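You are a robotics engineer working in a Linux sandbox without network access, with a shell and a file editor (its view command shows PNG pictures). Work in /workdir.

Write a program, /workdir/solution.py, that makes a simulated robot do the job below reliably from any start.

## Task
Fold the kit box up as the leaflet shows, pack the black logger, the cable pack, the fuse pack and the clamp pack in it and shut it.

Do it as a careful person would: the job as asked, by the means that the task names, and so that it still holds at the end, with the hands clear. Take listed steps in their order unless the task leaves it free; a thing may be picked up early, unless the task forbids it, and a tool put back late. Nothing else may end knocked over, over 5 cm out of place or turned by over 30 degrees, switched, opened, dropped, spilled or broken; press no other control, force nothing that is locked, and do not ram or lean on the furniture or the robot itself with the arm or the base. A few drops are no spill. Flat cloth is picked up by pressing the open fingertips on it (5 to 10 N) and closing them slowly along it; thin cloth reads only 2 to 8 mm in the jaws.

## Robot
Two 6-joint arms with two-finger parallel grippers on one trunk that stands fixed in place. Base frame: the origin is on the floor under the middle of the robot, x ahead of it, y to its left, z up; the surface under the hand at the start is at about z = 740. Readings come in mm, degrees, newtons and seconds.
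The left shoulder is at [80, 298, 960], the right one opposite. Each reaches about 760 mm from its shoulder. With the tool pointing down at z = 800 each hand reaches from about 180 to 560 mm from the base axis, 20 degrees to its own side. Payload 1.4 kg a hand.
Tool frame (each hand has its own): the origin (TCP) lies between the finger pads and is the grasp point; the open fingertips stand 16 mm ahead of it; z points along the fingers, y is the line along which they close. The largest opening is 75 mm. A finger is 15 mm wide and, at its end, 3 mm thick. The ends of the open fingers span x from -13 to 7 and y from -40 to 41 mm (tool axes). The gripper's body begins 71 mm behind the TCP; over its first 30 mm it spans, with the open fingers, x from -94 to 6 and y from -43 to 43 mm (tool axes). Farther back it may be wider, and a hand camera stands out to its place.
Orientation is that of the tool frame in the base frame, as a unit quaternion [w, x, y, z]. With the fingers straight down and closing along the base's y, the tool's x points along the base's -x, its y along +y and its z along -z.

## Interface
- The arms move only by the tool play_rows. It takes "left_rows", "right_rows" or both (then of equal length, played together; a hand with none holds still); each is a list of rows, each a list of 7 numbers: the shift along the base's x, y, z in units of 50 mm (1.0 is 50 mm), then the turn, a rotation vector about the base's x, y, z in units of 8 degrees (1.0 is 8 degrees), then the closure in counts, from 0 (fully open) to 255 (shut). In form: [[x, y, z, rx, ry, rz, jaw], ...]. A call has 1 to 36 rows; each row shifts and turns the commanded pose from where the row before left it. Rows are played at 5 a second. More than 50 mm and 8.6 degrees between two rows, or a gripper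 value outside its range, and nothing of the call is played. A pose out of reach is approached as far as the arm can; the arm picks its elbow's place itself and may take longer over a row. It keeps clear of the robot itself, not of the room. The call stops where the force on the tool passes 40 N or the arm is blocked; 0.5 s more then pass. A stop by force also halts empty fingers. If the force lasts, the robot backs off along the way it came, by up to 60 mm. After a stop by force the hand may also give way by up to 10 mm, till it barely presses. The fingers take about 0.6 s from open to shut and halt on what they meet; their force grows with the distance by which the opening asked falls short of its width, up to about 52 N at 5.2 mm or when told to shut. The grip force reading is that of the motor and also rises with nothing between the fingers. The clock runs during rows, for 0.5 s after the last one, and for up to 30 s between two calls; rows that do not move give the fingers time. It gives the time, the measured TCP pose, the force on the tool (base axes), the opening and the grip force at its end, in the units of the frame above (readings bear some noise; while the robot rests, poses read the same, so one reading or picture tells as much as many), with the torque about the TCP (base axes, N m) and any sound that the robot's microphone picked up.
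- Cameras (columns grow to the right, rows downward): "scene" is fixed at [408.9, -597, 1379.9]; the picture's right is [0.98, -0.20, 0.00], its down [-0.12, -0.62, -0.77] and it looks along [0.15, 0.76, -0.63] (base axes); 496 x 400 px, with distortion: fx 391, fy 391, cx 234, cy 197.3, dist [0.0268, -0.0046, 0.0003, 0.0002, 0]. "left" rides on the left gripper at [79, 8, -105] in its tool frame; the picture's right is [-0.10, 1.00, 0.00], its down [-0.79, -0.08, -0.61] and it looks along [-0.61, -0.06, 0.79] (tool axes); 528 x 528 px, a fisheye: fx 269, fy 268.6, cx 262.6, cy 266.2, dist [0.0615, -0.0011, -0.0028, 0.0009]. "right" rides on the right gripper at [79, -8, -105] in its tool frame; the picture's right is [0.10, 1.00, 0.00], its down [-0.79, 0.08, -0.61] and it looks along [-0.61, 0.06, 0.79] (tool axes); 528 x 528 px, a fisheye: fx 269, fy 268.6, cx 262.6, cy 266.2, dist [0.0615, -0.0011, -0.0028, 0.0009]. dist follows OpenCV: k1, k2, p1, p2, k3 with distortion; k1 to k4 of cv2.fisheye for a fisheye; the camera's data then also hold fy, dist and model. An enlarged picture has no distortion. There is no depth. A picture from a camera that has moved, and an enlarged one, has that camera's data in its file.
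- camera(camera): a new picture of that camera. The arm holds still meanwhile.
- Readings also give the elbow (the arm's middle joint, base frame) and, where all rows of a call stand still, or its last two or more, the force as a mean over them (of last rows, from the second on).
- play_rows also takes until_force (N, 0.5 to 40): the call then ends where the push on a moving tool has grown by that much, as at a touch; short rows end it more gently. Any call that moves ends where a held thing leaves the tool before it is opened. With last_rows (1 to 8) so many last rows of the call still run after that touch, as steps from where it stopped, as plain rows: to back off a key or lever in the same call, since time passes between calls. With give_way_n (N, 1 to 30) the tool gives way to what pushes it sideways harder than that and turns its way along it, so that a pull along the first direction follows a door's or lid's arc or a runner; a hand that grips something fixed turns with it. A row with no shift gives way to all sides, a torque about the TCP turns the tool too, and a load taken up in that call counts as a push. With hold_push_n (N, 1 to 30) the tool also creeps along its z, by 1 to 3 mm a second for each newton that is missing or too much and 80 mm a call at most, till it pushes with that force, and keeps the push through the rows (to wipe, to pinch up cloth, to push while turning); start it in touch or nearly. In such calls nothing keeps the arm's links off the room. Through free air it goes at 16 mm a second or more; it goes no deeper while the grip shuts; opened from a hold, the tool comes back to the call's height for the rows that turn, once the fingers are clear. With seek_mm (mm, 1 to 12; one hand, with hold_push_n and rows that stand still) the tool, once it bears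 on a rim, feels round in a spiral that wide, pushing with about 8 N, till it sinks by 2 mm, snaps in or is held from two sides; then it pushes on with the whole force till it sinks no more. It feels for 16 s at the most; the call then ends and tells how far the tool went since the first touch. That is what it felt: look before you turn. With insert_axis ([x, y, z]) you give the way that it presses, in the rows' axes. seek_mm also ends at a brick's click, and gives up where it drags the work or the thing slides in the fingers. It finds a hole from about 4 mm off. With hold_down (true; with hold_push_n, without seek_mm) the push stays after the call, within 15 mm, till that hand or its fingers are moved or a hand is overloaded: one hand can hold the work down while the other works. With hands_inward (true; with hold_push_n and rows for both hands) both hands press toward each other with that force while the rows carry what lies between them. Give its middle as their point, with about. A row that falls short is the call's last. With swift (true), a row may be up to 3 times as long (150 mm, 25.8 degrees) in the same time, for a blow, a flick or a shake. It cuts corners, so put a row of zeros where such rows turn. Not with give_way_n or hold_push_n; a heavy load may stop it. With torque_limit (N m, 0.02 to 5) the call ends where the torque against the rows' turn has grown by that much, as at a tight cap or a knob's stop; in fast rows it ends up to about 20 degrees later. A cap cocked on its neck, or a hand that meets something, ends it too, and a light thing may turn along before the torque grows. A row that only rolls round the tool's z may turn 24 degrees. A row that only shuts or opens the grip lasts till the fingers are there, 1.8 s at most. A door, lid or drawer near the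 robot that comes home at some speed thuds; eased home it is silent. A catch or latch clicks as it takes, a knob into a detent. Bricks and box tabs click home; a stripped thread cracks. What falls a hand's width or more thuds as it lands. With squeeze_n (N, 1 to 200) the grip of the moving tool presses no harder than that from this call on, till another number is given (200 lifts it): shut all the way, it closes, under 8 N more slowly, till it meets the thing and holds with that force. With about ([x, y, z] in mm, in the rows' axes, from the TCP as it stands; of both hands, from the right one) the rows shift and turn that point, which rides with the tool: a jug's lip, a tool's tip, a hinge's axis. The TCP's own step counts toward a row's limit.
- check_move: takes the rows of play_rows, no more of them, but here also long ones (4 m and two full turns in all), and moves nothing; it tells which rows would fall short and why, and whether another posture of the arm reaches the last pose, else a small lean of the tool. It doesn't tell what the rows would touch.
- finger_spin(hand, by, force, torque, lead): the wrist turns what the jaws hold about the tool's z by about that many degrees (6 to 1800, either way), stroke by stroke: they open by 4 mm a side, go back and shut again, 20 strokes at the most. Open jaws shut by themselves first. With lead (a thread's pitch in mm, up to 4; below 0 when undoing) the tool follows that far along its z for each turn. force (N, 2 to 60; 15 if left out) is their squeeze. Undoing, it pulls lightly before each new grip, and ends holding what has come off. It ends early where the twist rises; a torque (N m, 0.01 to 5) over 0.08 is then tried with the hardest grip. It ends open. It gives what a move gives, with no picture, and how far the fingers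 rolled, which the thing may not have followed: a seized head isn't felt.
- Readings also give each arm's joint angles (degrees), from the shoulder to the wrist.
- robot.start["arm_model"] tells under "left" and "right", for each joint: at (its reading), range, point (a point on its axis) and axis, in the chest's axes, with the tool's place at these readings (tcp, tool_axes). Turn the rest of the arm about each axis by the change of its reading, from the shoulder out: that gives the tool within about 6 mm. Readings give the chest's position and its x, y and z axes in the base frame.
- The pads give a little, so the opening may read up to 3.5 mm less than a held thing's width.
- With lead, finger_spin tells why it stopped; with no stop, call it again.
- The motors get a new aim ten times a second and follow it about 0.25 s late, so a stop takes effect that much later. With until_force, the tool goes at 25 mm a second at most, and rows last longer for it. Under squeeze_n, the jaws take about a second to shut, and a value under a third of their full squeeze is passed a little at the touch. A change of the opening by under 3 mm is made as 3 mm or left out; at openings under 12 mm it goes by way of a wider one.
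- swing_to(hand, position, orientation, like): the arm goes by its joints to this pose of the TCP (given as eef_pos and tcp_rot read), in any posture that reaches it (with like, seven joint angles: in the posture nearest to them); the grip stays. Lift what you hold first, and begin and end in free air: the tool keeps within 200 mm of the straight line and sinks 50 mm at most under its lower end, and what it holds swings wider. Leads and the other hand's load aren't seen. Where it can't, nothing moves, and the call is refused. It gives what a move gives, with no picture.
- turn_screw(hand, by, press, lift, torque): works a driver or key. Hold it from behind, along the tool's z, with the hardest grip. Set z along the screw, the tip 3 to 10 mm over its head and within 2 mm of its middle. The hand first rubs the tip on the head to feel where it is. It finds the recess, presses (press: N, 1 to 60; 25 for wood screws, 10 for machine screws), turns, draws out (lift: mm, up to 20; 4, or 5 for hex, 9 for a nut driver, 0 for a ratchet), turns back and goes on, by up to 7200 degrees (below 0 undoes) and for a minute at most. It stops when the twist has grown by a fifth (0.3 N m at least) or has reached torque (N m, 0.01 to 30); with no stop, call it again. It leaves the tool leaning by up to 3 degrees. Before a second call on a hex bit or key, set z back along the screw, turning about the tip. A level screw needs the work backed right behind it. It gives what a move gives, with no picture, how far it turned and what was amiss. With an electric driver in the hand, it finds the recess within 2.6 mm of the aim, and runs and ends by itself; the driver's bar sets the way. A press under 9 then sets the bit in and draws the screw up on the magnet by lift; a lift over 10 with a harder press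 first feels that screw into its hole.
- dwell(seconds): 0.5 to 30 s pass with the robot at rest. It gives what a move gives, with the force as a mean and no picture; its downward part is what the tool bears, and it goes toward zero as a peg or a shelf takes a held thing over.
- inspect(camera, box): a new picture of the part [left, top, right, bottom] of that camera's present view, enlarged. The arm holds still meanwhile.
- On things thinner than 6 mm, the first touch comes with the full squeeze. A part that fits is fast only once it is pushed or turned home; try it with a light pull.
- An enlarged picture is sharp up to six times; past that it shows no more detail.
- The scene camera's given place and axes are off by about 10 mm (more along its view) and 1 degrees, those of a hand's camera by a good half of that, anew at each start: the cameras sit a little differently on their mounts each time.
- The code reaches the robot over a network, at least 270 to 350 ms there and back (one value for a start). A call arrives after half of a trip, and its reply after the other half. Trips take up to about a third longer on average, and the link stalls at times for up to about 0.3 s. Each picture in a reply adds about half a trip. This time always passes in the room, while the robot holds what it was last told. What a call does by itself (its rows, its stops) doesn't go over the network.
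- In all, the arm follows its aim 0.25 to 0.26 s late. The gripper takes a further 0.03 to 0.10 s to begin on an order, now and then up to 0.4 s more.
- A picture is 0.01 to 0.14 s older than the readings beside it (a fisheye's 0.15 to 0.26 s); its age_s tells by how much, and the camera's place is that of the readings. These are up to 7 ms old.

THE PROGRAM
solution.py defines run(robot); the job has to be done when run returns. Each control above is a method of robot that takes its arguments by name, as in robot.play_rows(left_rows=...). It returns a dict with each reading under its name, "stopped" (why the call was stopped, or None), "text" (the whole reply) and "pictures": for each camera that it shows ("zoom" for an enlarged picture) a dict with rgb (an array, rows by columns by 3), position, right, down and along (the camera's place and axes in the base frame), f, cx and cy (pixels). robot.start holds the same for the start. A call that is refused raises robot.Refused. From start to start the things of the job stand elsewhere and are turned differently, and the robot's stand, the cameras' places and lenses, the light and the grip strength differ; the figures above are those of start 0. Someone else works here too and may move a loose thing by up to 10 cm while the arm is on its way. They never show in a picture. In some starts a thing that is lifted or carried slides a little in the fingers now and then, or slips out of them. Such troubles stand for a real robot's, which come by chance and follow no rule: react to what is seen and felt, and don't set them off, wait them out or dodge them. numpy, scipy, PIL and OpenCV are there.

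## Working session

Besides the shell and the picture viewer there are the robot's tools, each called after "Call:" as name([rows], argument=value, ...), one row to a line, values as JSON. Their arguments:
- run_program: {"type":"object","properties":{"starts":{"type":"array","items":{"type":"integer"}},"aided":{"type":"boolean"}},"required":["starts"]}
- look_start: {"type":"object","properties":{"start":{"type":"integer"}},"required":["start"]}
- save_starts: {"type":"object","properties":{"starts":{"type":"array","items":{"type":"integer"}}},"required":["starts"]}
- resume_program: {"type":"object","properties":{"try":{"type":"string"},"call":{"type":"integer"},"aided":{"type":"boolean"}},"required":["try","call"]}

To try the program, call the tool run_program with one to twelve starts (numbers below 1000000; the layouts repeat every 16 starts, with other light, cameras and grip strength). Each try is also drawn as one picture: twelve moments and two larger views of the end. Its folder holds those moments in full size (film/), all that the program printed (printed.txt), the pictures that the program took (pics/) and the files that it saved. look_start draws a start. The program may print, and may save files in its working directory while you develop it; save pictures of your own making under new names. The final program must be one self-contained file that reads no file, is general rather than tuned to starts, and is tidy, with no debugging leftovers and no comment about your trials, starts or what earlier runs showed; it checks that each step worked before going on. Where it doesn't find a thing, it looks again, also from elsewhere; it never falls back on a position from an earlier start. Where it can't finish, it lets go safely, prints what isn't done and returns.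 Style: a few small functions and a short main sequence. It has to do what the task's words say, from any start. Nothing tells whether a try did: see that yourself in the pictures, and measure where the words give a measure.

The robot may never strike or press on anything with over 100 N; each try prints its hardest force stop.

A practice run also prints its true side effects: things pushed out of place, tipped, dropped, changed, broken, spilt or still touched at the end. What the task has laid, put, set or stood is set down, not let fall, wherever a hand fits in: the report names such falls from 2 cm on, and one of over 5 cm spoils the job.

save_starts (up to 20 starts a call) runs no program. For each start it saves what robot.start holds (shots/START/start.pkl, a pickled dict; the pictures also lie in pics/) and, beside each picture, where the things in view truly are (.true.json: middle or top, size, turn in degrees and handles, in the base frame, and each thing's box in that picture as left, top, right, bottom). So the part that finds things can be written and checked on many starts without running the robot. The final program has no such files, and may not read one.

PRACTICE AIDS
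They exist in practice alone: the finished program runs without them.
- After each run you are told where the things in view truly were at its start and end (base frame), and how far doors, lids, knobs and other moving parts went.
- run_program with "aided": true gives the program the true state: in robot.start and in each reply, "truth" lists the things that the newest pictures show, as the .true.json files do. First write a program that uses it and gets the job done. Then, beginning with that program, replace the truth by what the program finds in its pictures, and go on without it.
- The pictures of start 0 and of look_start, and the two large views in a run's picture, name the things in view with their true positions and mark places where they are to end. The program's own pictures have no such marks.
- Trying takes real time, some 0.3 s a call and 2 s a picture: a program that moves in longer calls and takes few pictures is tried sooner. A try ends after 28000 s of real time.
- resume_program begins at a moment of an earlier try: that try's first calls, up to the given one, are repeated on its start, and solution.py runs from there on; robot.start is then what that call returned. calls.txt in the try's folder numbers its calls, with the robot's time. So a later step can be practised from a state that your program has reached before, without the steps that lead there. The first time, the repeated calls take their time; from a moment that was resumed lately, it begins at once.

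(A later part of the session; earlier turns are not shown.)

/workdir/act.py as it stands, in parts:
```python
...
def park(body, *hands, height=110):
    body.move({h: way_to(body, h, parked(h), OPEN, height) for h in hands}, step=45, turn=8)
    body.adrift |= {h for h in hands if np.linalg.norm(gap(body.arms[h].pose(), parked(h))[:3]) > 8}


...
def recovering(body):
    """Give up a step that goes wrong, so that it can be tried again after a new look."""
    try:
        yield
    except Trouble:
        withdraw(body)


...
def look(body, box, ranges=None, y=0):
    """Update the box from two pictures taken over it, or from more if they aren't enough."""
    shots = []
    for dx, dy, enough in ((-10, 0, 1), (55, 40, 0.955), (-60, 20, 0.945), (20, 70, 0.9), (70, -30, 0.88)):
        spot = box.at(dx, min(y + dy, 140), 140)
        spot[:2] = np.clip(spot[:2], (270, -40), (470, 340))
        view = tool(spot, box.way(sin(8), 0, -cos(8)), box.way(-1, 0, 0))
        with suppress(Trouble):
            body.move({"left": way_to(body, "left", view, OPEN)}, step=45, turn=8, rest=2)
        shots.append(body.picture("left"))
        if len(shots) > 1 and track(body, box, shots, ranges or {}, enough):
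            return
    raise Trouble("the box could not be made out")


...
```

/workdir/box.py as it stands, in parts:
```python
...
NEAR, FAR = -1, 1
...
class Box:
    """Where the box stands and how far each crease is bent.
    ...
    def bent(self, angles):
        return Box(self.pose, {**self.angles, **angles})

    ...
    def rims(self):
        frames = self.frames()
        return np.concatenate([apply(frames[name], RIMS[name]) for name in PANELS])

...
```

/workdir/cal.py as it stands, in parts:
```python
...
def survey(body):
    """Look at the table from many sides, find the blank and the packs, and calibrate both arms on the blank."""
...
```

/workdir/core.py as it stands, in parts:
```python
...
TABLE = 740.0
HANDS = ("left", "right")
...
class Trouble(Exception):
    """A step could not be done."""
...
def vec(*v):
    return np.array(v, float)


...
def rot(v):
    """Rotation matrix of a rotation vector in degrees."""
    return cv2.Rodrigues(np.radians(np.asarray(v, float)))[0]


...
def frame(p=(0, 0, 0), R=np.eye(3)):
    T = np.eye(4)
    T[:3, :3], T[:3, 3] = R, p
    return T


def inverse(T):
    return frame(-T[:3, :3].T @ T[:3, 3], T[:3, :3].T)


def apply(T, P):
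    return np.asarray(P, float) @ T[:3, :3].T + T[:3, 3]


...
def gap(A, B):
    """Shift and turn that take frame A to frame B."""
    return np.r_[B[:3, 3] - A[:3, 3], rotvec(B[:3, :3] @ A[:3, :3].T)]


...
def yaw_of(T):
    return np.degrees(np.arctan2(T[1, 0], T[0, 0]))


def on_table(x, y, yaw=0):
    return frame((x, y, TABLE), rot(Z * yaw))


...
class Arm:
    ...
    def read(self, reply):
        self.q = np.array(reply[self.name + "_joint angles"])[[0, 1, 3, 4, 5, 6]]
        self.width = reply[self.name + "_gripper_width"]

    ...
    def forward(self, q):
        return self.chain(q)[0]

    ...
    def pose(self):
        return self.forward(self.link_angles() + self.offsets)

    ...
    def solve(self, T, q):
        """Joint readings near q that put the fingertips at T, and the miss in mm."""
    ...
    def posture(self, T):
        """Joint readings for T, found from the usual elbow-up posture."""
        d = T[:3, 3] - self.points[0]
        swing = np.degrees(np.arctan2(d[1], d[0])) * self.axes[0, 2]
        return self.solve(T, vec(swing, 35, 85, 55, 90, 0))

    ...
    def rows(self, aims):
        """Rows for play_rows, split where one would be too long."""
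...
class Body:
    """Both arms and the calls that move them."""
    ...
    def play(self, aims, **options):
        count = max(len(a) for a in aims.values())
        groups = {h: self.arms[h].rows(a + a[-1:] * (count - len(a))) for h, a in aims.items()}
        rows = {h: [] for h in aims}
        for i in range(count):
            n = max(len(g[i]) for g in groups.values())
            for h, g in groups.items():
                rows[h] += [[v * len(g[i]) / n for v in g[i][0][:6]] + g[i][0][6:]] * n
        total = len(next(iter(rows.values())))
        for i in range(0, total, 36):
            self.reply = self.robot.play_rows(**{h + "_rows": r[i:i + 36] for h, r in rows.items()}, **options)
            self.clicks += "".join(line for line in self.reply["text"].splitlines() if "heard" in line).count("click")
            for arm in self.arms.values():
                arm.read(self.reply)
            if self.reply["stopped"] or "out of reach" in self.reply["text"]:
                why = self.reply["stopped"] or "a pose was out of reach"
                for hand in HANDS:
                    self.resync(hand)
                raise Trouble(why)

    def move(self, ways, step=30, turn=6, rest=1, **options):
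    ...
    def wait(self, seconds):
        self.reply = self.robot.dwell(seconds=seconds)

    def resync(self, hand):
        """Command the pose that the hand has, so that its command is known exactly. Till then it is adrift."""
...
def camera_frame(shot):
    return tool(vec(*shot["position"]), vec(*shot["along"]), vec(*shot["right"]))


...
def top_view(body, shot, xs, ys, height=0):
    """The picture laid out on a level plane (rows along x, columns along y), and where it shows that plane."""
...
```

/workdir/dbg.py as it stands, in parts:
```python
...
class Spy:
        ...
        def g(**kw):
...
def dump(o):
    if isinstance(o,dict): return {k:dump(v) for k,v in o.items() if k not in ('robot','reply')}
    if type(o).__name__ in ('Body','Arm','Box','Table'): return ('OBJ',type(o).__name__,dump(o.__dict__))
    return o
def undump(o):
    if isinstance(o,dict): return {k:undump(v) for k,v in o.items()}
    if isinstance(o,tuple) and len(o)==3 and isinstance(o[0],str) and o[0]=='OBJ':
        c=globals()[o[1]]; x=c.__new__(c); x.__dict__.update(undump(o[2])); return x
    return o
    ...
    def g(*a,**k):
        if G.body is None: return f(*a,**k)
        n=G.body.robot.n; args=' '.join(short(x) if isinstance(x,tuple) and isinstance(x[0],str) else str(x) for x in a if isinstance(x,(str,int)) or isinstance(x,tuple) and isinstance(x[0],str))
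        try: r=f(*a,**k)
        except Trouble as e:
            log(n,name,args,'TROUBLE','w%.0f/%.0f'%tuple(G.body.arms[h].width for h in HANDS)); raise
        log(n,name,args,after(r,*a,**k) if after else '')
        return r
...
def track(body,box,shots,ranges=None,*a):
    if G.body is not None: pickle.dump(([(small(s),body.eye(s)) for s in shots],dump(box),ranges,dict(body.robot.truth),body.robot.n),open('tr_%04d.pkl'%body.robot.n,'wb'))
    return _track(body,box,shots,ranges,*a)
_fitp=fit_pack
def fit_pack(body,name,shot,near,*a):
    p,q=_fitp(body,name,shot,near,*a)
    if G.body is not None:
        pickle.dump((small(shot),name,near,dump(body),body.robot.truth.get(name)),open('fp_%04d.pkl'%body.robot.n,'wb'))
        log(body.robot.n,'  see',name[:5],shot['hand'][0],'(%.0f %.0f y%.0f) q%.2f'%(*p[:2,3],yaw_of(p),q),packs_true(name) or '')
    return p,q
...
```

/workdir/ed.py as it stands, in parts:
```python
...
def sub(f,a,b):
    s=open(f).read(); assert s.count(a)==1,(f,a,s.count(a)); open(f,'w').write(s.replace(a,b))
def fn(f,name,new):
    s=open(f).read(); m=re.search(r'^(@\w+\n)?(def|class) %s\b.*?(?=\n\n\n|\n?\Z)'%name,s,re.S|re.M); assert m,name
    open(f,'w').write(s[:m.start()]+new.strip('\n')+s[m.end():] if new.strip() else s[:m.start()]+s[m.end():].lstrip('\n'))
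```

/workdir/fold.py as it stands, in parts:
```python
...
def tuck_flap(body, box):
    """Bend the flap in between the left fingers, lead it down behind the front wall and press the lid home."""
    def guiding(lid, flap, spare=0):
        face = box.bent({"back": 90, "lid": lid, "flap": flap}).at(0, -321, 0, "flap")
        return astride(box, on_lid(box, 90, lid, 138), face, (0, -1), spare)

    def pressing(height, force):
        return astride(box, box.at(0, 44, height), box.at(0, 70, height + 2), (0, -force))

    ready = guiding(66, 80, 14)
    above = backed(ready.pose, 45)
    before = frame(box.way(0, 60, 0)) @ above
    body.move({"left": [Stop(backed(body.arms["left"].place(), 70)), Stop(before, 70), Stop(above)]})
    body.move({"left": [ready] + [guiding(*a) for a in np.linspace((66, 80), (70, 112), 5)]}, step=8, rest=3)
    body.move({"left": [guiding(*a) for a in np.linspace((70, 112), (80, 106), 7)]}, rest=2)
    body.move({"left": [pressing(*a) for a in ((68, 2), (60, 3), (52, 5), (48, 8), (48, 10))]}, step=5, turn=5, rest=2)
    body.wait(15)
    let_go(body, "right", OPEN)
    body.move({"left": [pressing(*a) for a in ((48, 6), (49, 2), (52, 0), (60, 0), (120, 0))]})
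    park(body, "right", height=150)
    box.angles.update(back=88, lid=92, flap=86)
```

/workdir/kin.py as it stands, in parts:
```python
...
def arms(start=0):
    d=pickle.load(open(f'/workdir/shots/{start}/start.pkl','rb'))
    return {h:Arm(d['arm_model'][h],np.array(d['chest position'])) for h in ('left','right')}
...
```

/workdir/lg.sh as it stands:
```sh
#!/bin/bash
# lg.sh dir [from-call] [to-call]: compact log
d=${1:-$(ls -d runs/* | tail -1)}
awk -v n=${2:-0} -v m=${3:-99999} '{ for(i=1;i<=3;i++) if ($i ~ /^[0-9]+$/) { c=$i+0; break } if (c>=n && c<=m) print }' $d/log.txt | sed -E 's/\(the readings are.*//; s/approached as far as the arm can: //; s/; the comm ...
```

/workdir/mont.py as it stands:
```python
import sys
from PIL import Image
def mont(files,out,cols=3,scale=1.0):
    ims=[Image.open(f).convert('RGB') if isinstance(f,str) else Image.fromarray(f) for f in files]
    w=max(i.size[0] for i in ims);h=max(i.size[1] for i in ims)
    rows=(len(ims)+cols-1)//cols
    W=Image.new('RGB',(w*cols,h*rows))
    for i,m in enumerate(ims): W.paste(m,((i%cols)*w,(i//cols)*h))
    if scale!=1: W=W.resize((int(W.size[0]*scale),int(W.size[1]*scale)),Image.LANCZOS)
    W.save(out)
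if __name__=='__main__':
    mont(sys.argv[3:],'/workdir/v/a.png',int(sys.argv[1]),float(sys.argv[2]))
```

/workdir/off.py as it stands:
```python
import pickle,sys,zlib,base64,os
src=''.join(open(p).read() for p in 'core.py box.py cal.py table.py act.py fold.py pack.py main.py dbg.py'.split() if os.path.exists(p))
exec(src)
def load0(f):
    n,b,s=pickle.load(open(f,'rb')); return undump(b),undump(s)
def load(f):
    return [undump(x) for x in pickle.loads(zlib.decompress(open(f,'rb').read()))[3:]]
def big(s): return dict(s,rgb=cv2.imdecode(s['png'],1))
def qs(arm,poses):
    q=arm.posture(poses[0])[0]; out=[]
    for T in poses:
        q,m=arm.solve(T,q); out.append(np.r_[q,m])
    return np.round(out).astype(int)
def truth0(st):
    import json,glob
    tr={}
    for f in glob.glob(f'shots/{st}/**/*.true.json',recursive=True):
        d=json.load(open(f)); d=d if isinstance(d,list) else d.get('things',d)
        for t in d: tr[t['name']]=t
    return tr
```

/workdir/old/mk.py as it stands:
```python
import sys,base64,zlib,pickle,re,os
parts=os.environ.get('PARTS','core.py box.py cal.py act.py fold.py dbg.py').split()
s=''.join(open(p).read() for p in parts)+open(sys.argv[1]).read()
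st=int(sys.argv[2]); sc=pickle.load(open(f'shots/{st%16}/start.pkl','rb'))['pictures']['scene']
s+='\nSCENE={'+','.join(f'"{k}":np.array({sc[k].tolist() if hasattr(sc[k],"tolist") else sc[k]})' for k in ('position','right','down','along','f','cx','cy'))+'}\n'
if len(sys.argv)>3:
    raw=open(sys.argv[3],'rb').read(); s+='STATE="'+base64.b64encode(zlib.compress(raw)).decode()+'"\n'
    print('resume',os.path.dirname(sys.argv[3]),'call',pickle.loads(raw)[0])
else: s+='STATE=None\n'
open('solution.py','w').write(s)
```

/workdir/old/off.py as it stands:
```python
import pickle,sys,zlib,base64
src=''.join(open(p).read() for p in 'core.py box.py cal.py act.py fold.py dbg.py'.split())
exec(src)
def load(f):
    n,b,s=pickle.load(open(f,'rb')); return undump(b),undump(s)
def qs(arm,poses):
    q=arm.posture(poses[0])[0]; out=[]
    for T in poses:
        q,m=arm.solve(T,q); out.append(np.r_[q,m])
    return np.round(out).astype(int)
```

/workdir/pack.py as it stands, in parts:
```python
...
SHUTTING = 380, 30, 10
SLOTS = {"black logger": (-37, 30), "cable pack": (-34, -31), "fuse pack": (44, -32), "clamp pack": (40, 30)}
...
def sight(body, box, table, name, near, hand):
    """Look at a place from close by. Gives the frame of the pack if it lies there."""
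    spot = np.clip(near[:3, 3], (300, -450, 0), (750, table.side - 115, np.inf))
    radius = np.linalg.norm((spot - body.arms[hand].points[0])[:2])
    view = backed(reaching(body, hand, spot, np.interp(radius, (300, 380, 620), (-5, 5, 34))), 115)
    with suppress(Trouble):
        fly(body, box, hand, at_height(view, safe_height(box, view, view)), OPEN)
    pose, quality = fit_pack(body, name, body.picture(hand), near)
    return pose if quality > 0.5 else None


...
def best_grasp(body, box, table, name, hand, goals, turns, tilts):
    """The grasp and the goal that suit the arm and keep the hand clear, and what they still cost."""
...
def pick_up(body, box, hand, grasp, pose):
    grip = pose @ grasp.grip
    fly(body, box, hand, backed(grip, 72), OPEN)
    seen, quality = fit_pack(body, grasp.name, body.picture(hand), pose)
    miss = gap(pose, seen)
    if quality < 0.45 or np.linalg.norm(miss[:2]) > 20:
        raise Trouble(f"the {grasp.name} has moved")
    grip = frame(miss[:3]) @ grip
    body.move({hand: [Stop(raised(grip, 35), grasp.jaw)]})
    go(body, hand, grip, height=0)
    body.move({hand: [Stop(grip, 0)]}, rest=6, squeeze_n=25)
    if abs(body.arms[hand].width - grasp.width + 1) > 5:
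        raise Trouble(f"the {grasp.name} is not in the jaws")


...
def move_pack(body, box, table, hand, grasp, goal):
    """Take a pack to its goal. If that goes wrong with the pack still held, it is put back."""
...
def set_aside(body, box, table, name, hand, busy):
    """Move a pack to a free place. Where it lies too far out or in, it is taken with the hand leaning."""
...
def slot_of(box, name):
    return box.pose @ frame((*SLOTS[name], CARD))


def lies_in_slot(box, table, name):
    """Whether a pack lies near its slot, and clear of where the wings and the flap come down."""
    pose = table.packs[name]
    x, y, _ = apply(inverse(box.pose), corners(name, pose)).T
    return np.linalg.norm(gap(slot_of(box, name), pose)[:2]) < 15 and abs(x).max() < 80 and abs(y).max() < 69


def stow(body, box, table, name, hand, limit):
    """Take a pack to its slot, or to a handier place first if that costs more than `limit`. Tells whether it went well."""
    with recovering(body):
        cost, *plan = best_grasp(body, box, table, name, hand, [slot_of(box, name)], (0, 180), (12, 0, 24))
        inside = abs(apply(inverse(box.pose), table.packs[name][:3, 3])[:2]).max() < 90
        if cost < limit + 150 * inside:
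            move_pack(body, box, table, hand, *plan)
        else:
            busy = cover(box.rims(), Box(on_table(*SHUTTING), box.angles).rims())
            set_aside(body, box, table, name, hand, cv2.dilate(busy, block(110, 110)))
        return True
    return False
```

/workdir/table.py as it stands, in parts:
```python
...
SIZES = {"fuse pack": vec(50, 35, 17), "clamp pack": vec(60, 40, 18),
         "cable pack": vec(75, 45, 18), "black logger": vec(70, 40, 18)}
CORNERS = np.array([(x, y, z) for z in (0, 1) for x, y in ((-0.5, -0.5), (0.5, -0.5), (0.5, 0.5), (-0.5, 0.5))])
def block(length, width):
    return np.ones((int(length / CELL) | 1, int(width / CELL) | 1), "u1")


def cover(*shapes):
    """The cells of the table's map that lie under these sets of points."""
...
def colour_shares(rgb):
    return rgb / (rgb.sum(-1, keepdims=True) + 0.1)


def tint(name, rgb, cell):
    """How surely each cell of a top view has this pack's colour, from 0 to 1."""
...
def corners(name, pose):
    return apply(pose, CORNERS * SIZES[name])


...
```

```bash
cd /workdir && cat mk.py ed.py lq.sh; ls runs/111_start1013/pics | grep png | head -24 | tr '\n' ' '; head -30 runs/111_start1013/calls.txt | tr '\n' ';'; for d in runs/108_*; do grep -h -A3 lower_lid $d/log.txt | cut -c1-230; done | head -50
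```

```text
"""mk.py final | mk.py LAST [exp.py] [ck files...]"""
import sys,base64,zlib,pickle,os
s=''.join(open(p).read() for p in 'core.py box.py cal.py table.py act.py fold.py pack.py main.py'.split())
if sys.argv[1]!='final':
    s+=open('dbg.py').read()+'LAST=%r\n'%sys.argv[1]
    for a in sys.argv[2:]:
        if a.endswith('.py'): s+=open(a).read()
    s+='\nSTATES=%r\n'%[base64.b64encode(open(a,'rb').read()).decode() for a in sys.argv[2:] if a.endswith('.pkz')]
open('solution.py','w').write(s); compile(s,'s','exec')
import re
def sub(f,a,b):
    s=open(f).read(); assert s.count(a)==1,(f,a,s.count(a)); open(f,'w').write(s.replace(a,b))
def fn(f,name,new):
    s=open(f).read(); m=re.search(r'^(@\w+\n)?(def|class) %s\b.*?(?=\n\n\n|\n?\Z)'%name,s,re.S|re.M); assert m,name
    open(f,'w').write(s[:m.start()]+new.strip('\n')+s[m.end():] if new.strip() else s[:m.start()]+s[m.end():].lstrip('\n'))
#!/bin/bash
# lq.sh dir from to : terse log (no poses for uneventful looks)
W=400 ./lg.sh "$@" | sed -E 's#look \([-0-9 ]+\)/\(([-0-9 t]+)\)#L(\1)#g; s/ a9[789]//g; s/(left|right) hand out of reach, row [0-9]+ \(row [0-9]+: the arm would /\1 /g; s/; the comman[^|]*//g; s/stopped in row [0-9]+ //g; s/[0-9]+ REFUSED swing_to (left|right) it found no way there; nothing moved/REF/g; s/WITHDRAW[^|]*/WD/g; s/; short by ([0-9]+)[^]]*/ \1/g; s/ TEXT//g; s#/\(([-0-9]+ [-0-9]+) 7[45][0-9] (y[-0-9]+) t0\)#/(\1 \2)#g; s/w[0-9]\.[0-9] //g' | tr '\n' '|' | sed -E 's/\|+/|/g; s/ +/ /g; s/\|==/\n==/g'; echo
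000_left.png 000_right.png 000_scene.png 006_left.png 009_left.png 011_left.png 014_left.png 017_left.png 019_left.png 022_left.png 024_left.png 027_right.png 029_right.png 032_right.png 034_right.png 038_right.png 040_right.png 043_right.png 045_right.png 048_left.png 052_left.png 056_right.png 060_right.png 063_right.png 1 0.9 s swing_to;2 2.0 s swing_to;3 5.3 s play_rows;4 8.9 s play_rows;5 9.3 s camera;6 12.9 s play_rows;7 13.2 s camera;8 16.7 s play_rows;9 17.1 s camera;10 21.5 s play_rows;11 21.9 s camera;12 27.1 s play_rows;13 27.5 s camera;14 30.4 s play_rows;15 30.7 s camera;16 34.2 s play_rows;17 34.5 s camera;18 36.7 s play_rows;19 37.1 s camera;20 41.0 s play_rows;21 41.3 s camera;22 44.7 s play_rows;23 45.0 s camera;24 48.5 s play_rows;25 48.8 s camera;26 53.2 s play_rows;27 53.6 s camera;28 58.9 s play_rows;29 59.2 s camera;30 62.3 s play_rows;r[-1,1,0] r[4,-1,0] l[3,0,-1] r[2,-1,-1] 514 lower_lid  /(390 29 9) back=/90 lid=/62
520 tuck_flap  /(390 29 9) back=/88 lid=/94 flap=/86
529 look  (381 32 9)/(390 29 9) back=82/88~ lid=95/94 a98
r[-3,-3,2] r[-1,-3,0] l[-1,-3,0] r[2,-4,3] 476 lower_lid  /(379 32 10) back=/90 lid=/58
481 tuck_flap  /(380 31 10) back=/88 lid=/94 flap=/86
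490 look  (380 32 9)/(380 31 10) back=81/88~ lid=95/94 flap=66/86 a97
r[-3,3,1] r[2,-2,-1] l[0,0,-4] r[1,-2,-1] 526 lower_lid  /(383 31 9) back=/90 lid=/62
   TEXT 534 ['stopped in row 13 (left hand): the held thing left the tool; the commanded pose is now the measured one']
532 tuck_flap  TROUBLE w29/61
536 WITHDRAW stopped in row 13 (left hand): the held thing left the tool; the comma
--
r[-2,1,0] r[1,-3,-4] l[0,-2,1] r[0,-3,-4] 551 lower_lid  /(383 27 8) back=/90 lid=/64
556 tuck_flap  /(384 27 8) back=/88 lid=/94 flap=/86
565 look  (384 29 9)/(384 27 8) back=84/88~ a96,96,96
r[-6,1,1] r[-1,-3,1] l[0,-2,1] r[2,-3,-1] 510 lower_lid  /(379 18 8) back=/90 lid=/60
516 tuck_flap  /(380 19 8) back=/88~ lid=/94 flap=/85
525 look  (383 25 9)/(380 19 8) flap=61/85 a97
r[-5,0,-7] r[-1,-2,-2] l[-1,-1,1] r[2,-3,-3] 580 lower_lid  /(383 52 13) back=/90 lid=/66
585 tuck_flap  /(383 52 12) back=/88 lid=/95 flap=/85
594 look  (381 32 9)/(383 52 12) back=84/88~ a98
r[-6,-1,1] r[-1,-3,-2] l[-1,-2,-1] r[4,-2,-1] 456 lower_lid  /(376 29 9) back=/90 lid=/62
462 tuck_flap  /(377 30 9) back=/88 lid=/94 flap=/86
471 look  (382 34 9)/(377 30 9) back=80/88~ lid=97/94 a98
r[-3,1,-3] r[-1,-4,-5] l[0,-2,0] r[2,-3,-7] 543 lower_lid  /(378 34 11) back=/90 lid=/67
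549 tuck_flap  /(379 35 11) back=/88~ lid=/94 flap=/85
558 look  (382 32 10)/(379 35 11) back=81/88~ lid=95/94 a97
r[-1,-3,0] r[0,-2,-2] l[2,0,0] r[4,-1,1] 475 lower_lid  /(370 40 10) back=/90 lid=/60
481 tuck_flap  /(372 39 9) back=/88~ lid=/95 flap=/85
490 look  (378 37 9)/(372 39 9) back=80/88~ a97
r[-8,0,-3] r[-1,-2,-2] l[1,-1,3] r[3,-2,-2] 458 lower_lid  /(381 41 11) back=/90 lid=/64
463 tuck_flap  /(381 41 11) back=/88 lid=/94 flap=/85
472 look  (379 35 9)/(381 41 11) back=79/88~ lid=97/94 flap=64/85 a97
r[-6,1,-1] r[-3,-2,-1] l[0,-1,0] r[0,0,-1] 446 lower_lid  /(392 22 10) back=/90 lid=/63
451 tuck_flap  /(393 23 9) back=/88 lid=/93 flap=/86
460 look  (389 25 10)/(393 23 9) back=81/88~ lid=95/93 a98
r[-7,1,-1] r[-2,-3,-2] l[0,-2,0] r[2,-3,-1] 448 lower_lid  /(389 32 9) back=/90 lid=/64
454 tuck_flap  /(389 33 9) back=/87 lid=/93 flap=/87
463 look  (382 32 9)/(389 33 9) flap=61/87 a97
r[-2,2,-2] r[0,-2,-2] l[-1,1,1] r[1,-1,-2] 596 lower_lid  /(374 29 9) back=/90 lid=/62
602 tuck_flap  /(375 29 9) back=/88 lid=/94 flap=/85
611 look  (381 34 9)/(375 29 9) flap=64/85 a97
```

```bash
cd /workdir && cat > x2.py <<'EOF'
# rebuild the calibration of a final-build try from its pictures
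import sys,json,glob,re
from off import *
d,st=sys.argv[1],sys.argv[2]
start=pickle.load(open(f'shots/{st}/start.pkl','rb'))
files=[f for f in sorted(glob.glob(d+'/pics/*.json')) if '/000_' not in f and 'true' not in f]
def shot_of(f):
    j=json.load(open(f)); j['rgb']=cv2.imread(f[:-5]+'.png')[...,::-1].copy(); return j
def q_of(arm,j,q0):
    off,arm.offsets=arm.offsets,np.zeros(6)
    q,m=arm.solve(camera_frame(j)@inverse(arm.mount0),q0); arm.offsets=off
    return q,m
class Fake:
    Refused=RuntimeError
    def __init__(s): s.start=start; s.i=0; s.r=dict(start,stopped=None,text='')
    def swing_to(s,**k): return s.r
    def play_rows(s,**k):
        f=files[s.i]; h='left' if 'left' in f else 'right'; arm=body.arms[h]
        q,m=q_of(arm,shot_of(f),arm.aim)
        if h+'_rows' in k and len(k)==1: s.r=dict(s.r,**{h+'_joint angles':list(np.insert(q,2,0))})
        return s.r
    def camera(s,camera):
        f=files[s.i]; s.i+=1; assert camera in f
        return {'pictures':{camera:shot_of(f)}}
body=Body(Fake())
for a in body.arms.values(): a.mount0=a.mount
box,table=survey(body)
print([a.offsets for a in body.arms.values()],box.pose[:3,3],yaw_of(box.pose))
pickle.dump((dump(body),dump(box),dump(table)),open(f'v/cal_{st}.pkl','wb'))
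EOF
python3 x2.py runs/111_start1013 1013; python3 x2.py runs/111_start1016 1016; python3 -c "
from off import *
for st in (1013,1016):
  t=truth0(st); print({k:(v['centre'],v['yaw']) for k,v in t.items() if k=='kit box'})"
```

```text
[array([-1.9,  0.1, -0. ,  1.3, -0.3, -2.2]), array([ 1.5,  0.1, -0.5, -1.4,  1.6,  2.7])] [397.8 229.9 740. ] 22.391026624381045
[array([-0.3, -0.4,  0.2, -1.4,  0.3,  0. ]), array([-0.3, -0.3, -0. , -0.9,  0. , -0.3])] [464.7 143.1 739.9] -6.285500563768243
{'kit box': ([400.0, 219.0, 741.0], -159.0)}
{'kit box': ([458.0, 143.0, 741.0], 174.0)}
```

```bash
cd /workdir && cat > e1.py <<'EOF'
from ed import *
fn('table.py','fit_pack','''
def shadow(points, eye, middle, half):
    """What a solid with these corners covers, as seen from an eye, on a level square round `middle`."""
    points = eye + (points - eye) * (middle[2] - eye[2]) / (points[:, 2:] - eye[2]) - middle
    outline = cv2.convexHull(np.round((points[:, 1::-1] + half) * 8).astype("i4"))
    return cv2.fillConvexPoly(np.zeros((2 * half + 1,) * 2, "f4"), outline, 1, shift=3)


def fit_pack(body, box, name, shot, near, reach=45):
    """Frame of the pack that lies near this one, and how well the picture bears it out (1 at best).

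    The logger shows by its dark rim on the table, but by its grey top against card. In the box,
    only what shows through the opening counts."""
    span, middle, eye = np.arange(-reach - 60, reach + 61), near[:3, 3] + Z * SIZES[name][2], body.eye(shot)[:3, 3]
    rgb, seen = top_view(body, shot, middle[0] + span, middle[1] + span, middle[2] - TABLE)
    coloured = np.mean(np.ptp(colour_shares(rgb[reach:-reach, reach:-reach]), axis=-1) > 0.13) > 0.38
    cue = "grey" if name == "black logger" and coloured else name
    votes = ((2 * tint(cue, rgb, 1) - 1) * seen).astype("f4")
    if near[2, 3] > TABLE + 1:
        votes *= shadow(apply(box.pose, CORNERS[4:] * (170, 164, 52)), eye, middle, reach + 60)

    def match(pose):
        solid = corners(name, pose)[4 * (cue == "grey"):]
        label = apply(pose, CORNERS[4:] * (SIZES[name] - [7, 7, 0]))
        solid, label = (shadow(points, eye, pose[:3, 3] + Z * SIZES[name][2], 60) for points in (solid, label))
        shape = 2 * solid - cv2.dilate(solid, np.ones((11, 11), "u1")) - label * (cue == "black logger")
        score = cv2.matchTemplate(votes, shape, cv2.TM_CCORR)
        i, j = np.unravel_index(score.argmax(), score.shape)
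        return score[i, j], score[i, j] / abs(shape).sum(), frame(near[:3, 3] + (i - reach, j - reach, 0), pose[:3, :3])

    pose = near
    for turns in (range(-90, 90, 6), range(-6, 7)):
        _, quality, pose = max((match(pose @ frame(R=rot(Z * a))) for a in turns), key=lambda m: m[0])
    return pose, quality
''')
sub('pack.py','fit_pack(body, name,','fit_pack(body, box, name,')
sub('pack.py','fit_pack(body, grasp.name,','fit_pack(body, box, grasp.name,')
sub('dbg.py','def fit_pack(body,name,shot,near,*a):\n    p,q=_fitp(body,name,','def fit_pack(body,box,name,shot,near,*a):\n    p,q=_fitp(body,box,name,')
fn('pack.py','lies_in_slot','''
def lies_in_slot(box, table, name, slack):
    """Whether a pack lies near its slot, and clear of where the wings and the flap come down."""
    pose = table.packs[name]
    extent = abs(apply(inverse(box.pose), corners(name, pose))[:, :2]).max(0)
    return np.linalg.norm(gap(slot_of(box, name), pose)[:2]) < 14 + slack and all(extent < vec(79, 67) + slack)
''')
sub('main.py','lies_in_slot(box, table, name)','lies_in_slot(box, table, name, count)')
sub('core.py','''            self.reply = self.robot.play_rows(**{h + "_rows": r[i:i + 36] for h, r in rows.items()}, **options)
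            self.clicks += "".join(line for line in self.reply["text"].splitlines() if "heard" in line).count("click")
            for arm in self.arms.values():
                arm.read(self.reply)
            if self.reply["stopped"] or "out of reach" in self.reply["text"]:
                why = self.reply["stopped"] or "a pose was out of reach"
                for hand in HANDS:
                    self.resync(hand)
                raise Trouble(why)
''','''            self.heed(self.robot.play_rows(**{h + "_rows": r[i:i + 36] for h, r in rows.items()}, **options))

    def heed(self, reply):
        """Take in a call's readings. One that was cut short ends the step at hand."""
        self.reply = reply
        self.clicks += "".join(line for line in reply["text"].splitlines() if "heard" in line).count("click")
        for arm in self.arms.values():
            arm.read(reply)
        if reply["stopped"] or "out of reach" in reply["text"]:
            for hand in HANDS:
                self.resync(hand)
            raise Trouble(reply["stopped"] or "a pose was out of reach")
''')
sub('core.py','self.reply = self.robot.dwell(seconds=seconds)','self.heed(self.robot.dwell(seconds=seconds))')
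sub('act.py','track(body, box, shots, ranges or {}, enough)','track(body, box, shots[-3:], ranges or {}, enough)')
sub('act.py','''"""Update the box from two pictures taken over it, or from more if they aren't enough."""''','''"""Update the box from two pictures taken over it, or from the newest three if they aren't enough."""''')
sub('fold.py','''    park(body, "right", height=150)
    box.angles.update(back=88''','''    park(body, *HANDS, height=150)
    box.angles.update(back=88''')
EOF
python3 e1.py && ls runs/111_start1016/pics | grep png | tail -32 | tr '\n' ' '; cat > x1.py <<'EOF'
import json
from off import *
np.set_printoptions(precision=1,suppress=True)
def setup(st):
    body,box,table=[undump(x) for x in pickle.load(open(f'v/cal_{st}.pkl','rb'))]
    return body,box,table
def shot_at(body,d,name):
    j=json.load(open(f'{d}/pics/{name}.json')); j['rgb']=cv2.imread(f'{d}/pics/{name}.png')[...,::-1].copy()
    h=name.split('_')[1]; arm=body.arms[h]; off,arm.offsets=arm.offsets,np.zeros(6)
    T=camera_frame(j)@inverse(arm.mount0); q,m=arm.posture(T); arm.offsets=off
    assert m<1,m
    return dict(j,hand=h,q=q)
def folded(x,y,yaw,**k):
    b=Box(on_table(x,y,yaw))
    b.angles.update(dict.fromkeys(("front","top","inner",*product(("side","front ear","back ear","wing"),(NEAR,FAR))),90)); b.angles.update(back=40,lid=45,flap=78); b.angles.update(k)
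    return b
EOF
```

```text
357_left.png 359_left.png 373_left.png 375_left.png 396_left.png 398_left.png 409_left.png 412_left.png 415_right.png 418_right.png 424_right.png 428_right.png 431_right.png 438_right.png 442_right.png 445_right.png 450_right.png 454_right.png 457_right.png 463_right.png 468_right.png 471_right.png 477_right.png 481_right.png 484_right.png 490_right.png 494_right.png 497_right.png 503_right.png 507_right.png 510_right.png 516_right.png 
```

```bash
cd /workdir && cat > e2.py <<'EOF'
exec(open('x1.py').read())
body,box,table=setup(1016); d='runs/111_start1016'
box=folded(368,59,10)
print(track(body,box,[shot_at(body,d,n) for n in ('409_left','412_left')],{'back':(0,60),'lid':(0,70)},0.8),box.pose[:2,3],yaw_of(box.pose))
big_box=Box(box.pose@frame(Z*100))
for n in (428,431,442,445,454,457,468,471,481,484,494,497,507,510):
    s=shot_at(body,d,f'{n}_right'); out=[]
    for near in (slot_of(box,'black logger'),):
      for mask in (0,1):
        _s=shadow
        if not mask:
            def shadow(p,e,m,h): return _s(p,e,m,h) if h==60 else 1
        p,q=fit_pack(body,box,'black logger',s,near); shadow=_s
        r=inverse(box.pose)@p; out.append('(%.0f %.0f y%.0f) q%.2f ext%s'%(*r[:2,3],yaw_of(r),q,abs(apply(r,CORNERS*SIZES['black logger'])[:,:2]).max(0)))
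    print(n,*out)
EOF
python3 e2.py
```

```text
True [381.1  60.3] 8.727569448636888
428 (-45 27 y3) q0.67 ext[80.5 48.9] (-45 27 y3) q0.67 ext[80.5 48.9]
431 (-45 26 y1) q0.61 ext[80.  46.7] (-45 26 y1) q0.61 ext[80.  46.7]
442 (-53 25 y5) q0.59 ext[89.5 48.3] (-53 25 y5) q0.59 ext[89.5 48.3]
445 (-52 26 y1) q0.51 ext[87.1 46.8] (-52 26 y1) q0.51 ext[87.1 46.8]
454 (-56 28 y5) q0.55 ext[92.2 50.8] (-56 28 y5) q0.55 ext[92.2 50.8]
457 (-55 29 y1) q0.46 ext[90.7 49.4] (-55 29 y1) q0.46 ext[90.7 49.4]
468 (-53 30 y0) q0.58 ext[88.1 50.5] (-53 30 y0) q0.58 ext[88.1 50.5]
471 (-53 29 y0) q0.49 ext[88.3 49.5] (-53 29 y0) q0.49 ext[88.3 49.5]
481 (-57 26 y7) q0.54 ext[94.  50.1] (-57 26 y7) q0.54 ext[94.  50.1]
484 (-58 26 y5) q0.44 ext[94.4 49.1] (-58 26 y5) q0.44 ext[94.4 49.1]
494 (-53 28 y0) q0.59 ext[88.4 48.5] (-53 28 y0) q0.59 ext[88.4 48.5]
497 (-52 28 y0) q0.50 ext[87.4 48.3] (-52 28 y0) q0.50 ext[87.4 48.3]
507 (-49 29 y5) q0.61 ext[85.9 51.8] (-49 29 y5) q0.61 ext[85.9 51.8]
510 (-49 29 y0) q0.54 ext[84.3 48.9] (-49 29 y0) q0.54 ext[84.3 48.9]
```

```bash
cd /workdir && cat > e2.py <<'EOF'
exec(open('x1.py').read())
body,box,table=setup(1016); d='runs/111_start1016'
box=folded(368,59,10)
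track(body,box,[shot_at(body,d,n) for n in ('409_left','412_left')],{'back':(0,60),'lid':(0,70)},0.8)
arm=body.arms['right']; ims=[]
for n in (424,428,431,438,442,445,450,454,457,463,468,471,477,481,484,490,503,516):
    s=shot_at(body,d,f'{n}_right'); T=inverse(box.pose)@arm.forward(s['q']+arm.offsets)
    b=box.bent({}); ok=track(body,b,[s],{},0.88); r=inverse(box.pose)@b.pose
    print(n,T[:3,3],'z',T[:3,2]*10,'box seen',ok,r[:2,3],'%.1f'%yaw_of(r),s['q'])
    if n in (424,438,450,463):
        rgb,_=top_view(body,s,box.pose[0,3]+np.arange(-120,60,.5),box.pose[1,3]+np.arange(-50,110,.5),T[2,3]+13); ims.append((rgb.clip(0,1)*255).astype('u1'))
from mont import mont
mont([f'{d}/pics/{n}_right.png' for n in (424,428,431,438,442,445)],'v/a.png',3,0.9)
EOF
python3 e2.py
```

```text
424 [-42.7  31.4 231. ] z [ 2.6  0.5 -9.7] box seen True [2.7 1.4] -0.3 [54.3 46.  38.1 84.4 98.3 44.5]
428 [-61.8   4.1 112.9] z [ 2.   1.9 -9.6] box seen True [1.1 4.5] 0.0 [54.2 34.4 85.1 45.7 90.4  0.8]
431 [-68.4  23.3  72.8] z [ 1.9  0.  -9.8] box seen True [0.9 2.7] 0.1 [55.8 44.7 76.7 52.1 97.7 43.3]
438 [-44.7  28.9  79.2] z [ 2.  -0.  -9.8] box seen True [0.9 0.2] -0.4 [54.2 48.8 68.  56.4 98.2 44.8]
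442 [-62.2   4.4 113.6] z [ 2.   1.9 -9.6] box seen True [0.1 3.6] 0.3 [54.3 34.2 85.3 45.6 90.5  0.9]
445 [-72.6  22.9  71.9] z [ 1.9  0.  -9.8] box seen True [0.2 1.9] 0.3 [56.3 44.1 78.  51.4 98.1 43.6]
450 [-44.1  30.8  79.1] z [ 2.  -0.  -9.8] box seen True [-0.8 -0.1] 0.4 [54.4 49.3 67.1 56.8 98.5 44.8]
454 [-62.2   4.1 113.7] z [ 2.   1.9 -9.6] box seen True [-3.4  2.9] 1.1 [54.3 34.1 85.4 45.6 90.3  0.7]
457 [-77.3  24.7  74.8] z [ 2.   0.  -9.8] box seen True [-3.1  1.4] 1.2 [56.9 43.4 78.6 51.5 98.2 44.3]
463 [-40.   29.9  79.7] z [ 2.1  0.  -9.8] box seen True [-1.4 -3.6] 0.4 [54.  49.1 67.3 56.2 98.4 44.7]
468 [-61.4   5.1 112.7] z [ 2.   1.9 -9.6] box seen True [-2.4  4.9] 0.9 [54.4 34.4 85.3 45.3 90.5  0.7]
471 [-74.9  28.4  73. ] z [ 1.9 -0.1 -9.8] box seen True [-2.7  2.7] 0.9 [56.9 44.8 76.6 52.8 98.6 47.3]
477 [-42.1  30.3  78.6] z [ 2.1 -0.  -9.8] box seen True [-0.7 -2. ] 0.6 [54.3 49.  67.7 56.1 98.6 45.1]
481 [-61.5   3.7 112.2] z [ 2.   1.9 -9.6] box seen True [-4.4  3.8] 1.3 [54.2 34.1 85.8 45.  90.5  0.8]
484 [-79.1  24.6  74.4] z [ 1.9  0.1 -9.8] box seen True [-4.2  2.8] 1.3 [57.  43.2 79.1 51.1 97.7 42.4]
490 [-40.8  29.   80.1] z [ 2.  -0.  -9.8] box seen True [-3.6 -2.9] 1.1 [54.  49.3 66.9 56.9 98.4 45. ]
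503 [-41.5  28.8  77.2] z [ 2.  -0.1 -9.8] box seen True [-2.9 -2.7] 1.2 [54.  49.3 67.5 56.3 98.5 45.1]
516 [-41.6  30.6  82.4] z [ 2.1 -0.  -9.8] box seen True [-3.3 -3.2] 1.1 [54.2 48.9 67.1 56.8 98.5 45.1]
```

View /workdir/v/a.png

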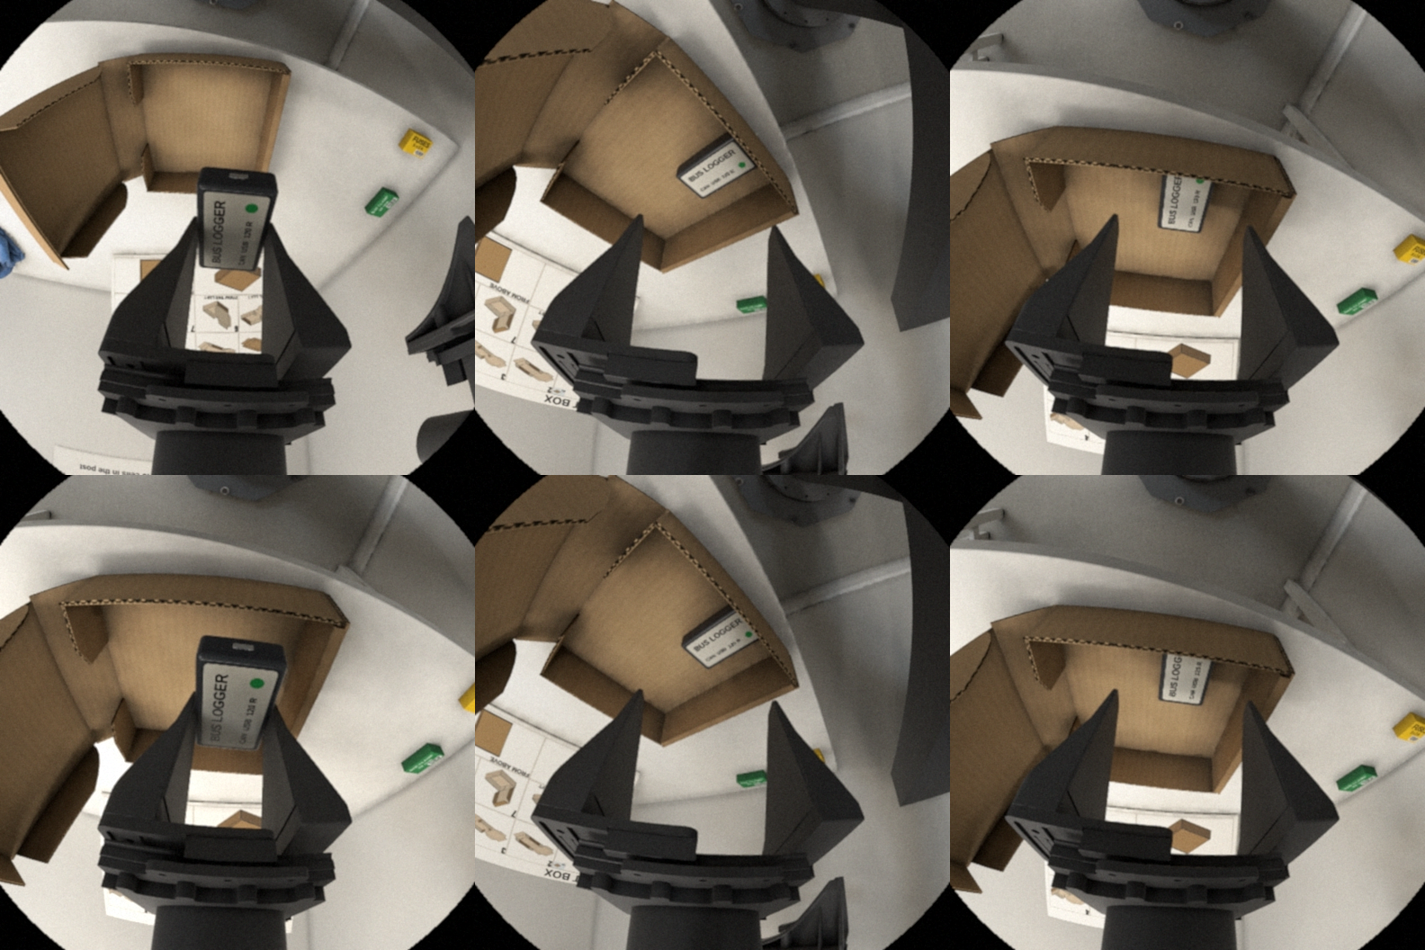

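```bash
cd /workdir && cat > e3.py <<'EOF'
from off import *
import glob,re
res={}
for d in sorted(glob.glob('runs/108_*')):
    for f in sorted(glob.glob(d+'/fp_*.pkl')):
        s,name,near,b,t=pickle.load(open(f,'rb'))
        if near[2,3]<741 or not t: continue
        n=int(f[-8:-4])
        trs=[g for g in sorted(glob.glob(d+'/tr_*.pkl')) if int(g[-8:-4])>n]
        tr=pickle.load(open(trs[0],'rb')); k=tr[3]['kit box']; box=undump(tr[1]); body=undump(b)
        B=on_table(*k['centre'][:2],k['yaw']+180)
        true=apply(inverse(B),t['centre'])[:2]-SLOTS[name]
        p,q=_fitp(body,box,name,big(s),near)
        seen=(inverse(box.pose)@p)[:2,3]-SLOTS[name]
        res.setdefault((name,s['hand']),[]).append(np.r_[true,seen,q*100])
for k,v in sorted(res.items()): print(k,len(v),' '.join('(%.0f %.0f|%.0f %.0f q%.0f)'%tuple(x) for x in v))
EOF
python3 e3.py
```

```text
Traceback (most recent call last):
  File "/workdir/e3.py", line 13, in <module>
    p,q=_fitp(body,box,name,big(s),near)
        ^^^^^
NameError: name '_fitp' is not defined
```

```bash
cd /workdir && sed -i 's/_fitp(/fit_pack(/' e3.py && python3 e3.py
```

```text
('black logger', 'right') 12 (-2 -2|-2 0 q75) (-2 -5|2 -1 q74) (-1 -4|-1 2 q75) (-0 -4|1 1 q73) (-6 -0|-1 1 q70) (0 -6|1 -3 q79) (2 -0|3 6 q89) (2 -3|1 -0 q85) (-3 -5|-3 -4 q76) (-2 -5|0 2 q73) (-2 -5|-2 -2 q80) (1 -1|2 3 q79)
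('cable pack', 'right') 12 (-3 -0|-1 3 q70) (-8 -5|-5 -1 q69) (-2 -3|-0 3 q72) (-2 -1|-0 4 q68) (-1 -0|0 3 q73) (-6 -4|-3 -1 q70) (1 -4|2 4 q73) (-3 -5|-1 0 q73) (-6 -3|-6 1 q67) (-2 -6|-0 3 q75) (-0 -6|1 2 q77) (1 2|6 4 q69)
('clamp pack', 'left') 12 (-2 -2|-2 -2 q70) (-2 -0|-1 0 q73) (-1 -1|0 -0 q70) (-6 1|-6 2 q74) (-3 -1|-3 -2 q74) (-6 -1|-5 -2 q77) (-4 -2|-4 -0 q67) (-2 1|-2 -1 q73) (-4 -3|-3 -1 q77) (-1 -4|-0 -3 q76) (-8 -3|-7 -3 q76) (-7 -2|-7 0 q75)
('fuse pack', 'left') 12 (2 -1|5 -3 q80) (8 2|10 -1 q79) (-7 3|-5 -0 q81) (-3 -1|-2 -3 q81) (-1 1|-1 0 q81) (-4 0|-4 -0 q82) (-3 0|-2 1 q79) (-4 4|-5 1 q80) (-6 -1|-5 -1 q83) (-2 -2|1 -4 q80) (-5 -1|-6 -3 q80) (-5 0|-4 2 q81)
```

```bash
cd /workdir && ls old/v111 && cp old/v111/table.py table.py && cp old/v111/dbg.py dbg.py && cat > e1.py <<'EOF'
from ed import *
sub('pack.py','fit_pack(body, box, name,','fit_pack(body, name,')
sub('pack.py','fit_pack(body, box, grasp.name,','fit_pack(body, grasp.name,')
sub('pack.py','all(extent < vec(79, 67) + slack)','all(extent < vec(80, 68) + slack)')
fn('pack.py','stow','''
def stow(body, box, table, name, hand, limit):
    """Take a pack to its slot, or to a handier place first if that costs more than `limit`. Tells whether it went well.

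    One that has just missed its slot is aimed past it by as much."""
    pose, slot = table.packs[name], slot_of(box, name)
    inside = abs(apply(inverse(box.pose), pose[:3, 3])[:2]).max() < 90
    goal = frame(inside * gap(pose, slot)[:3].clip(-8, 8) * [1, 1, 0]) @ slot
    with recovering(body):
        cost, *plan = best_grasp(body, box, table, name, hand, [goal], (0, 180), (12, 0, 24))
        if cost < limit + 150 * inside:
            move_pack(body, box, table, hand, *plan)
        else:
            busy = cover(box.rims(), Box(on_table(*SHUTTING), box.angles).rims())
            set_aside(body, box, table, name, hand, cv2.dilate(busy, block(110, 110)))
        return True
    return False
''')
EOF
python3 e1.py && cat > e2.py <<'EOF'
exec(open('x1.py').read())
body,box,table=setup(1013); d='runs/111_start1013'
box=folded(382,25,9)
print(track(body,box,[shot_at(body,d,n) for n in ('526_left','528_left')],{'back':(0,60),'lid':(0,70),'flap':(20,92),('wing',NEAR):(0,100),('wing',FAR):(0,100)},0.8),box.pose[:2,3],yaw_of(box.pose),{k:round(v) for k,v in box.angles.items()})
for n in ('526_left','528_left'):
    s=shot_at(body,d,n); b=box.bent({}); track(body,b,[s],{},0.8); print(b.pose[:2,3],yaw_of(b.pose))
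open('v/ck_0471.pkz','wb').write(zlib.compress(pickle.dumps((471,1323.9,'shut',dump(body),dump(box),dump(table)))))
for ns in (('545_left','547_left'),('547_left','549_left','551_left'),('549_left','551_left','553_left')):
    b=box.bent(dict(back=88,lid=92,flap=86)); _a=agreement; fits=[]
    def agreement(v,x):
        r=_a(v,x); fits.append(round(r,3)); return r
    print(ns,track(body,b,[shot_at(body,d,n) for n in ns],{"back": (0, 92), "lid": (0, 96), "flap": (20, 92)},0.88),fits,b.pose[:2,3],yaw_of(b.pose),[round(b.angles[c]) for c in ('back','lid','flap')]); agreement=_a
EOF
python3 e2.py
```

```text
act.py
box.py
cal.py
core.py
fold.py
main.py
pack.py
solution.py
table.py
424 [-42.7  31.4 231. ] z [ 2.6  0.5 -9.7] box seen True [2.7 1.4] -0.3 [54.3 46.  38.1 84.4 98.3 44.5]
428 [-61.8   4.1 112.9] z [ 2.   1.9 -9.6] box seen True [1.1 4.5] 0.0 [54.2 34.4 85.1 45.7 90.4  0.8]
431 [-68.4  23.3  72.8] z [ 1.9  0.  -9.8] box seen True [0.9 2.7] 0.1 [55.8 44.7 76.7 52.1 97.7 43.3]
438 [-44.7  28.9  79.2] z [ 2.  -0.  -9.8] box seen True [0.9 0.2] -0.4 [54.2 48.8 68.  56.4 98.2 44.8]
442 [-62.2   4.4 113.6] z [ 2.   1.9 -9.6] box seen True [0.1 3.6] 0.3 [54.3 34.2 85.3 45.6 90.5  0.9]
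445 [-72.6  22.9  71.9] z [ 1.9  0.  -9.8] box seen True [0.2 1.9] 0.3 [56.3 44.1 78.  51.4 98.1 43.6]
450 [-44.1  30.8  79.1] z [ 2.  -0.  -9.8] box seen True [-0.8 -0.1] 0.4 [54.4 49.3 67.1 56.8 98.5 44.8]
454 [-62.2   4.1 113.7] z [ 2.   1.9 -9.6] box seen True [-3.4  2.9] 1.1 [54.3 34.1 85.4 45.6 90.3  0.7]
457 [-77.3  24.7  74.8] z [ 2.   0.  -9.8] box seen True [-3.1  1.4] 1.2 [56.9 43.4 78.6 51.5 98.2 44.3]
463 [-40.   29.9  79.7] z [ 2.1  0.  -9.8] box seen True [-1.4 -3.6] 0.4 [54.  49.1 67.3 56.2 98.4 44.7]
468 [-61.4   5.1 112.7] z [ 2.   1.9 -9.6] box seen True [-2.4  4.9] 0.9 [54.4 34.4 85.3 45.3 90.5  0.7]
471 [-74.9  28.4  73. ] z [ 1.9 -0.1 -9.8] box seen True [-2.7  2.7] 0.9 [56.9 44.8 76.6 52.8 98.6 47.3]
477 [-42.1  30.3  78.6] z [ 2.1 -0.  -9.8] box seen True [-0.7 -2. ] 0.6 [54.3 49.  67.7 56.1 98.6 45.1]
481 [-61.5   3.7 112.2] z [ 2.   1.9 -9.6] box seen True [-4.4  3.8] 1.3 [54.2 34.1 85.8 45.  90.5  0.8]
484 [-79.1  24.6  74.4] z [ 1.9  0.1 -9.8] box seen True [-4.2  2.8] 1.3 [57.  43.2 79.1 51.1 97.7 42.4]
490 [-40.8  29.   80.1] z [ 2.  -0.  -9.8] box seen True [-3.6 -2.9] 1.1 [54.  49.3 66.9 56.9 98.4 45. ]
503 [-41.5  28.8  77.2] z [ 2.  -0.1 -9.8] box seen True [-2.9 -2.7] 1.2 [54.  49.3 67.5 56.3 98.5 45.1]
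516 [-41.6  30.6  82.4] z [ 2.1 -0.  -9.8] box seen True [-3.3 -3.2] 1.1 [54.2 48.9 67.1 56.8 98.5 45.1]cp: cannot stat 'old/v111/dbg.py': No such file or directory
Traceback (most recent call last):
  File "/workdir/e1.py", line 37, in <module>
    sub('pack.py','fit_pack(body, name,','fit_pack(body, box, name,')
    ~~~^^^^^^^^^^^^^^^^^^^^^^^^^^^^^^^^^^^^^^^^^^^^^^^^^^^^^^^^^^^^^^
  File "/workdir/ed.py", line 3, in sub
    s=open(f).read(); assert s.count(a)==1,(f,a,s.count(a)); open(f,'w').write(s.replace(a,b))
                             ^^^^^^^^^^^^^
AssertionError: ('pack.py', 'fit_pack(body, name,', 0)
```

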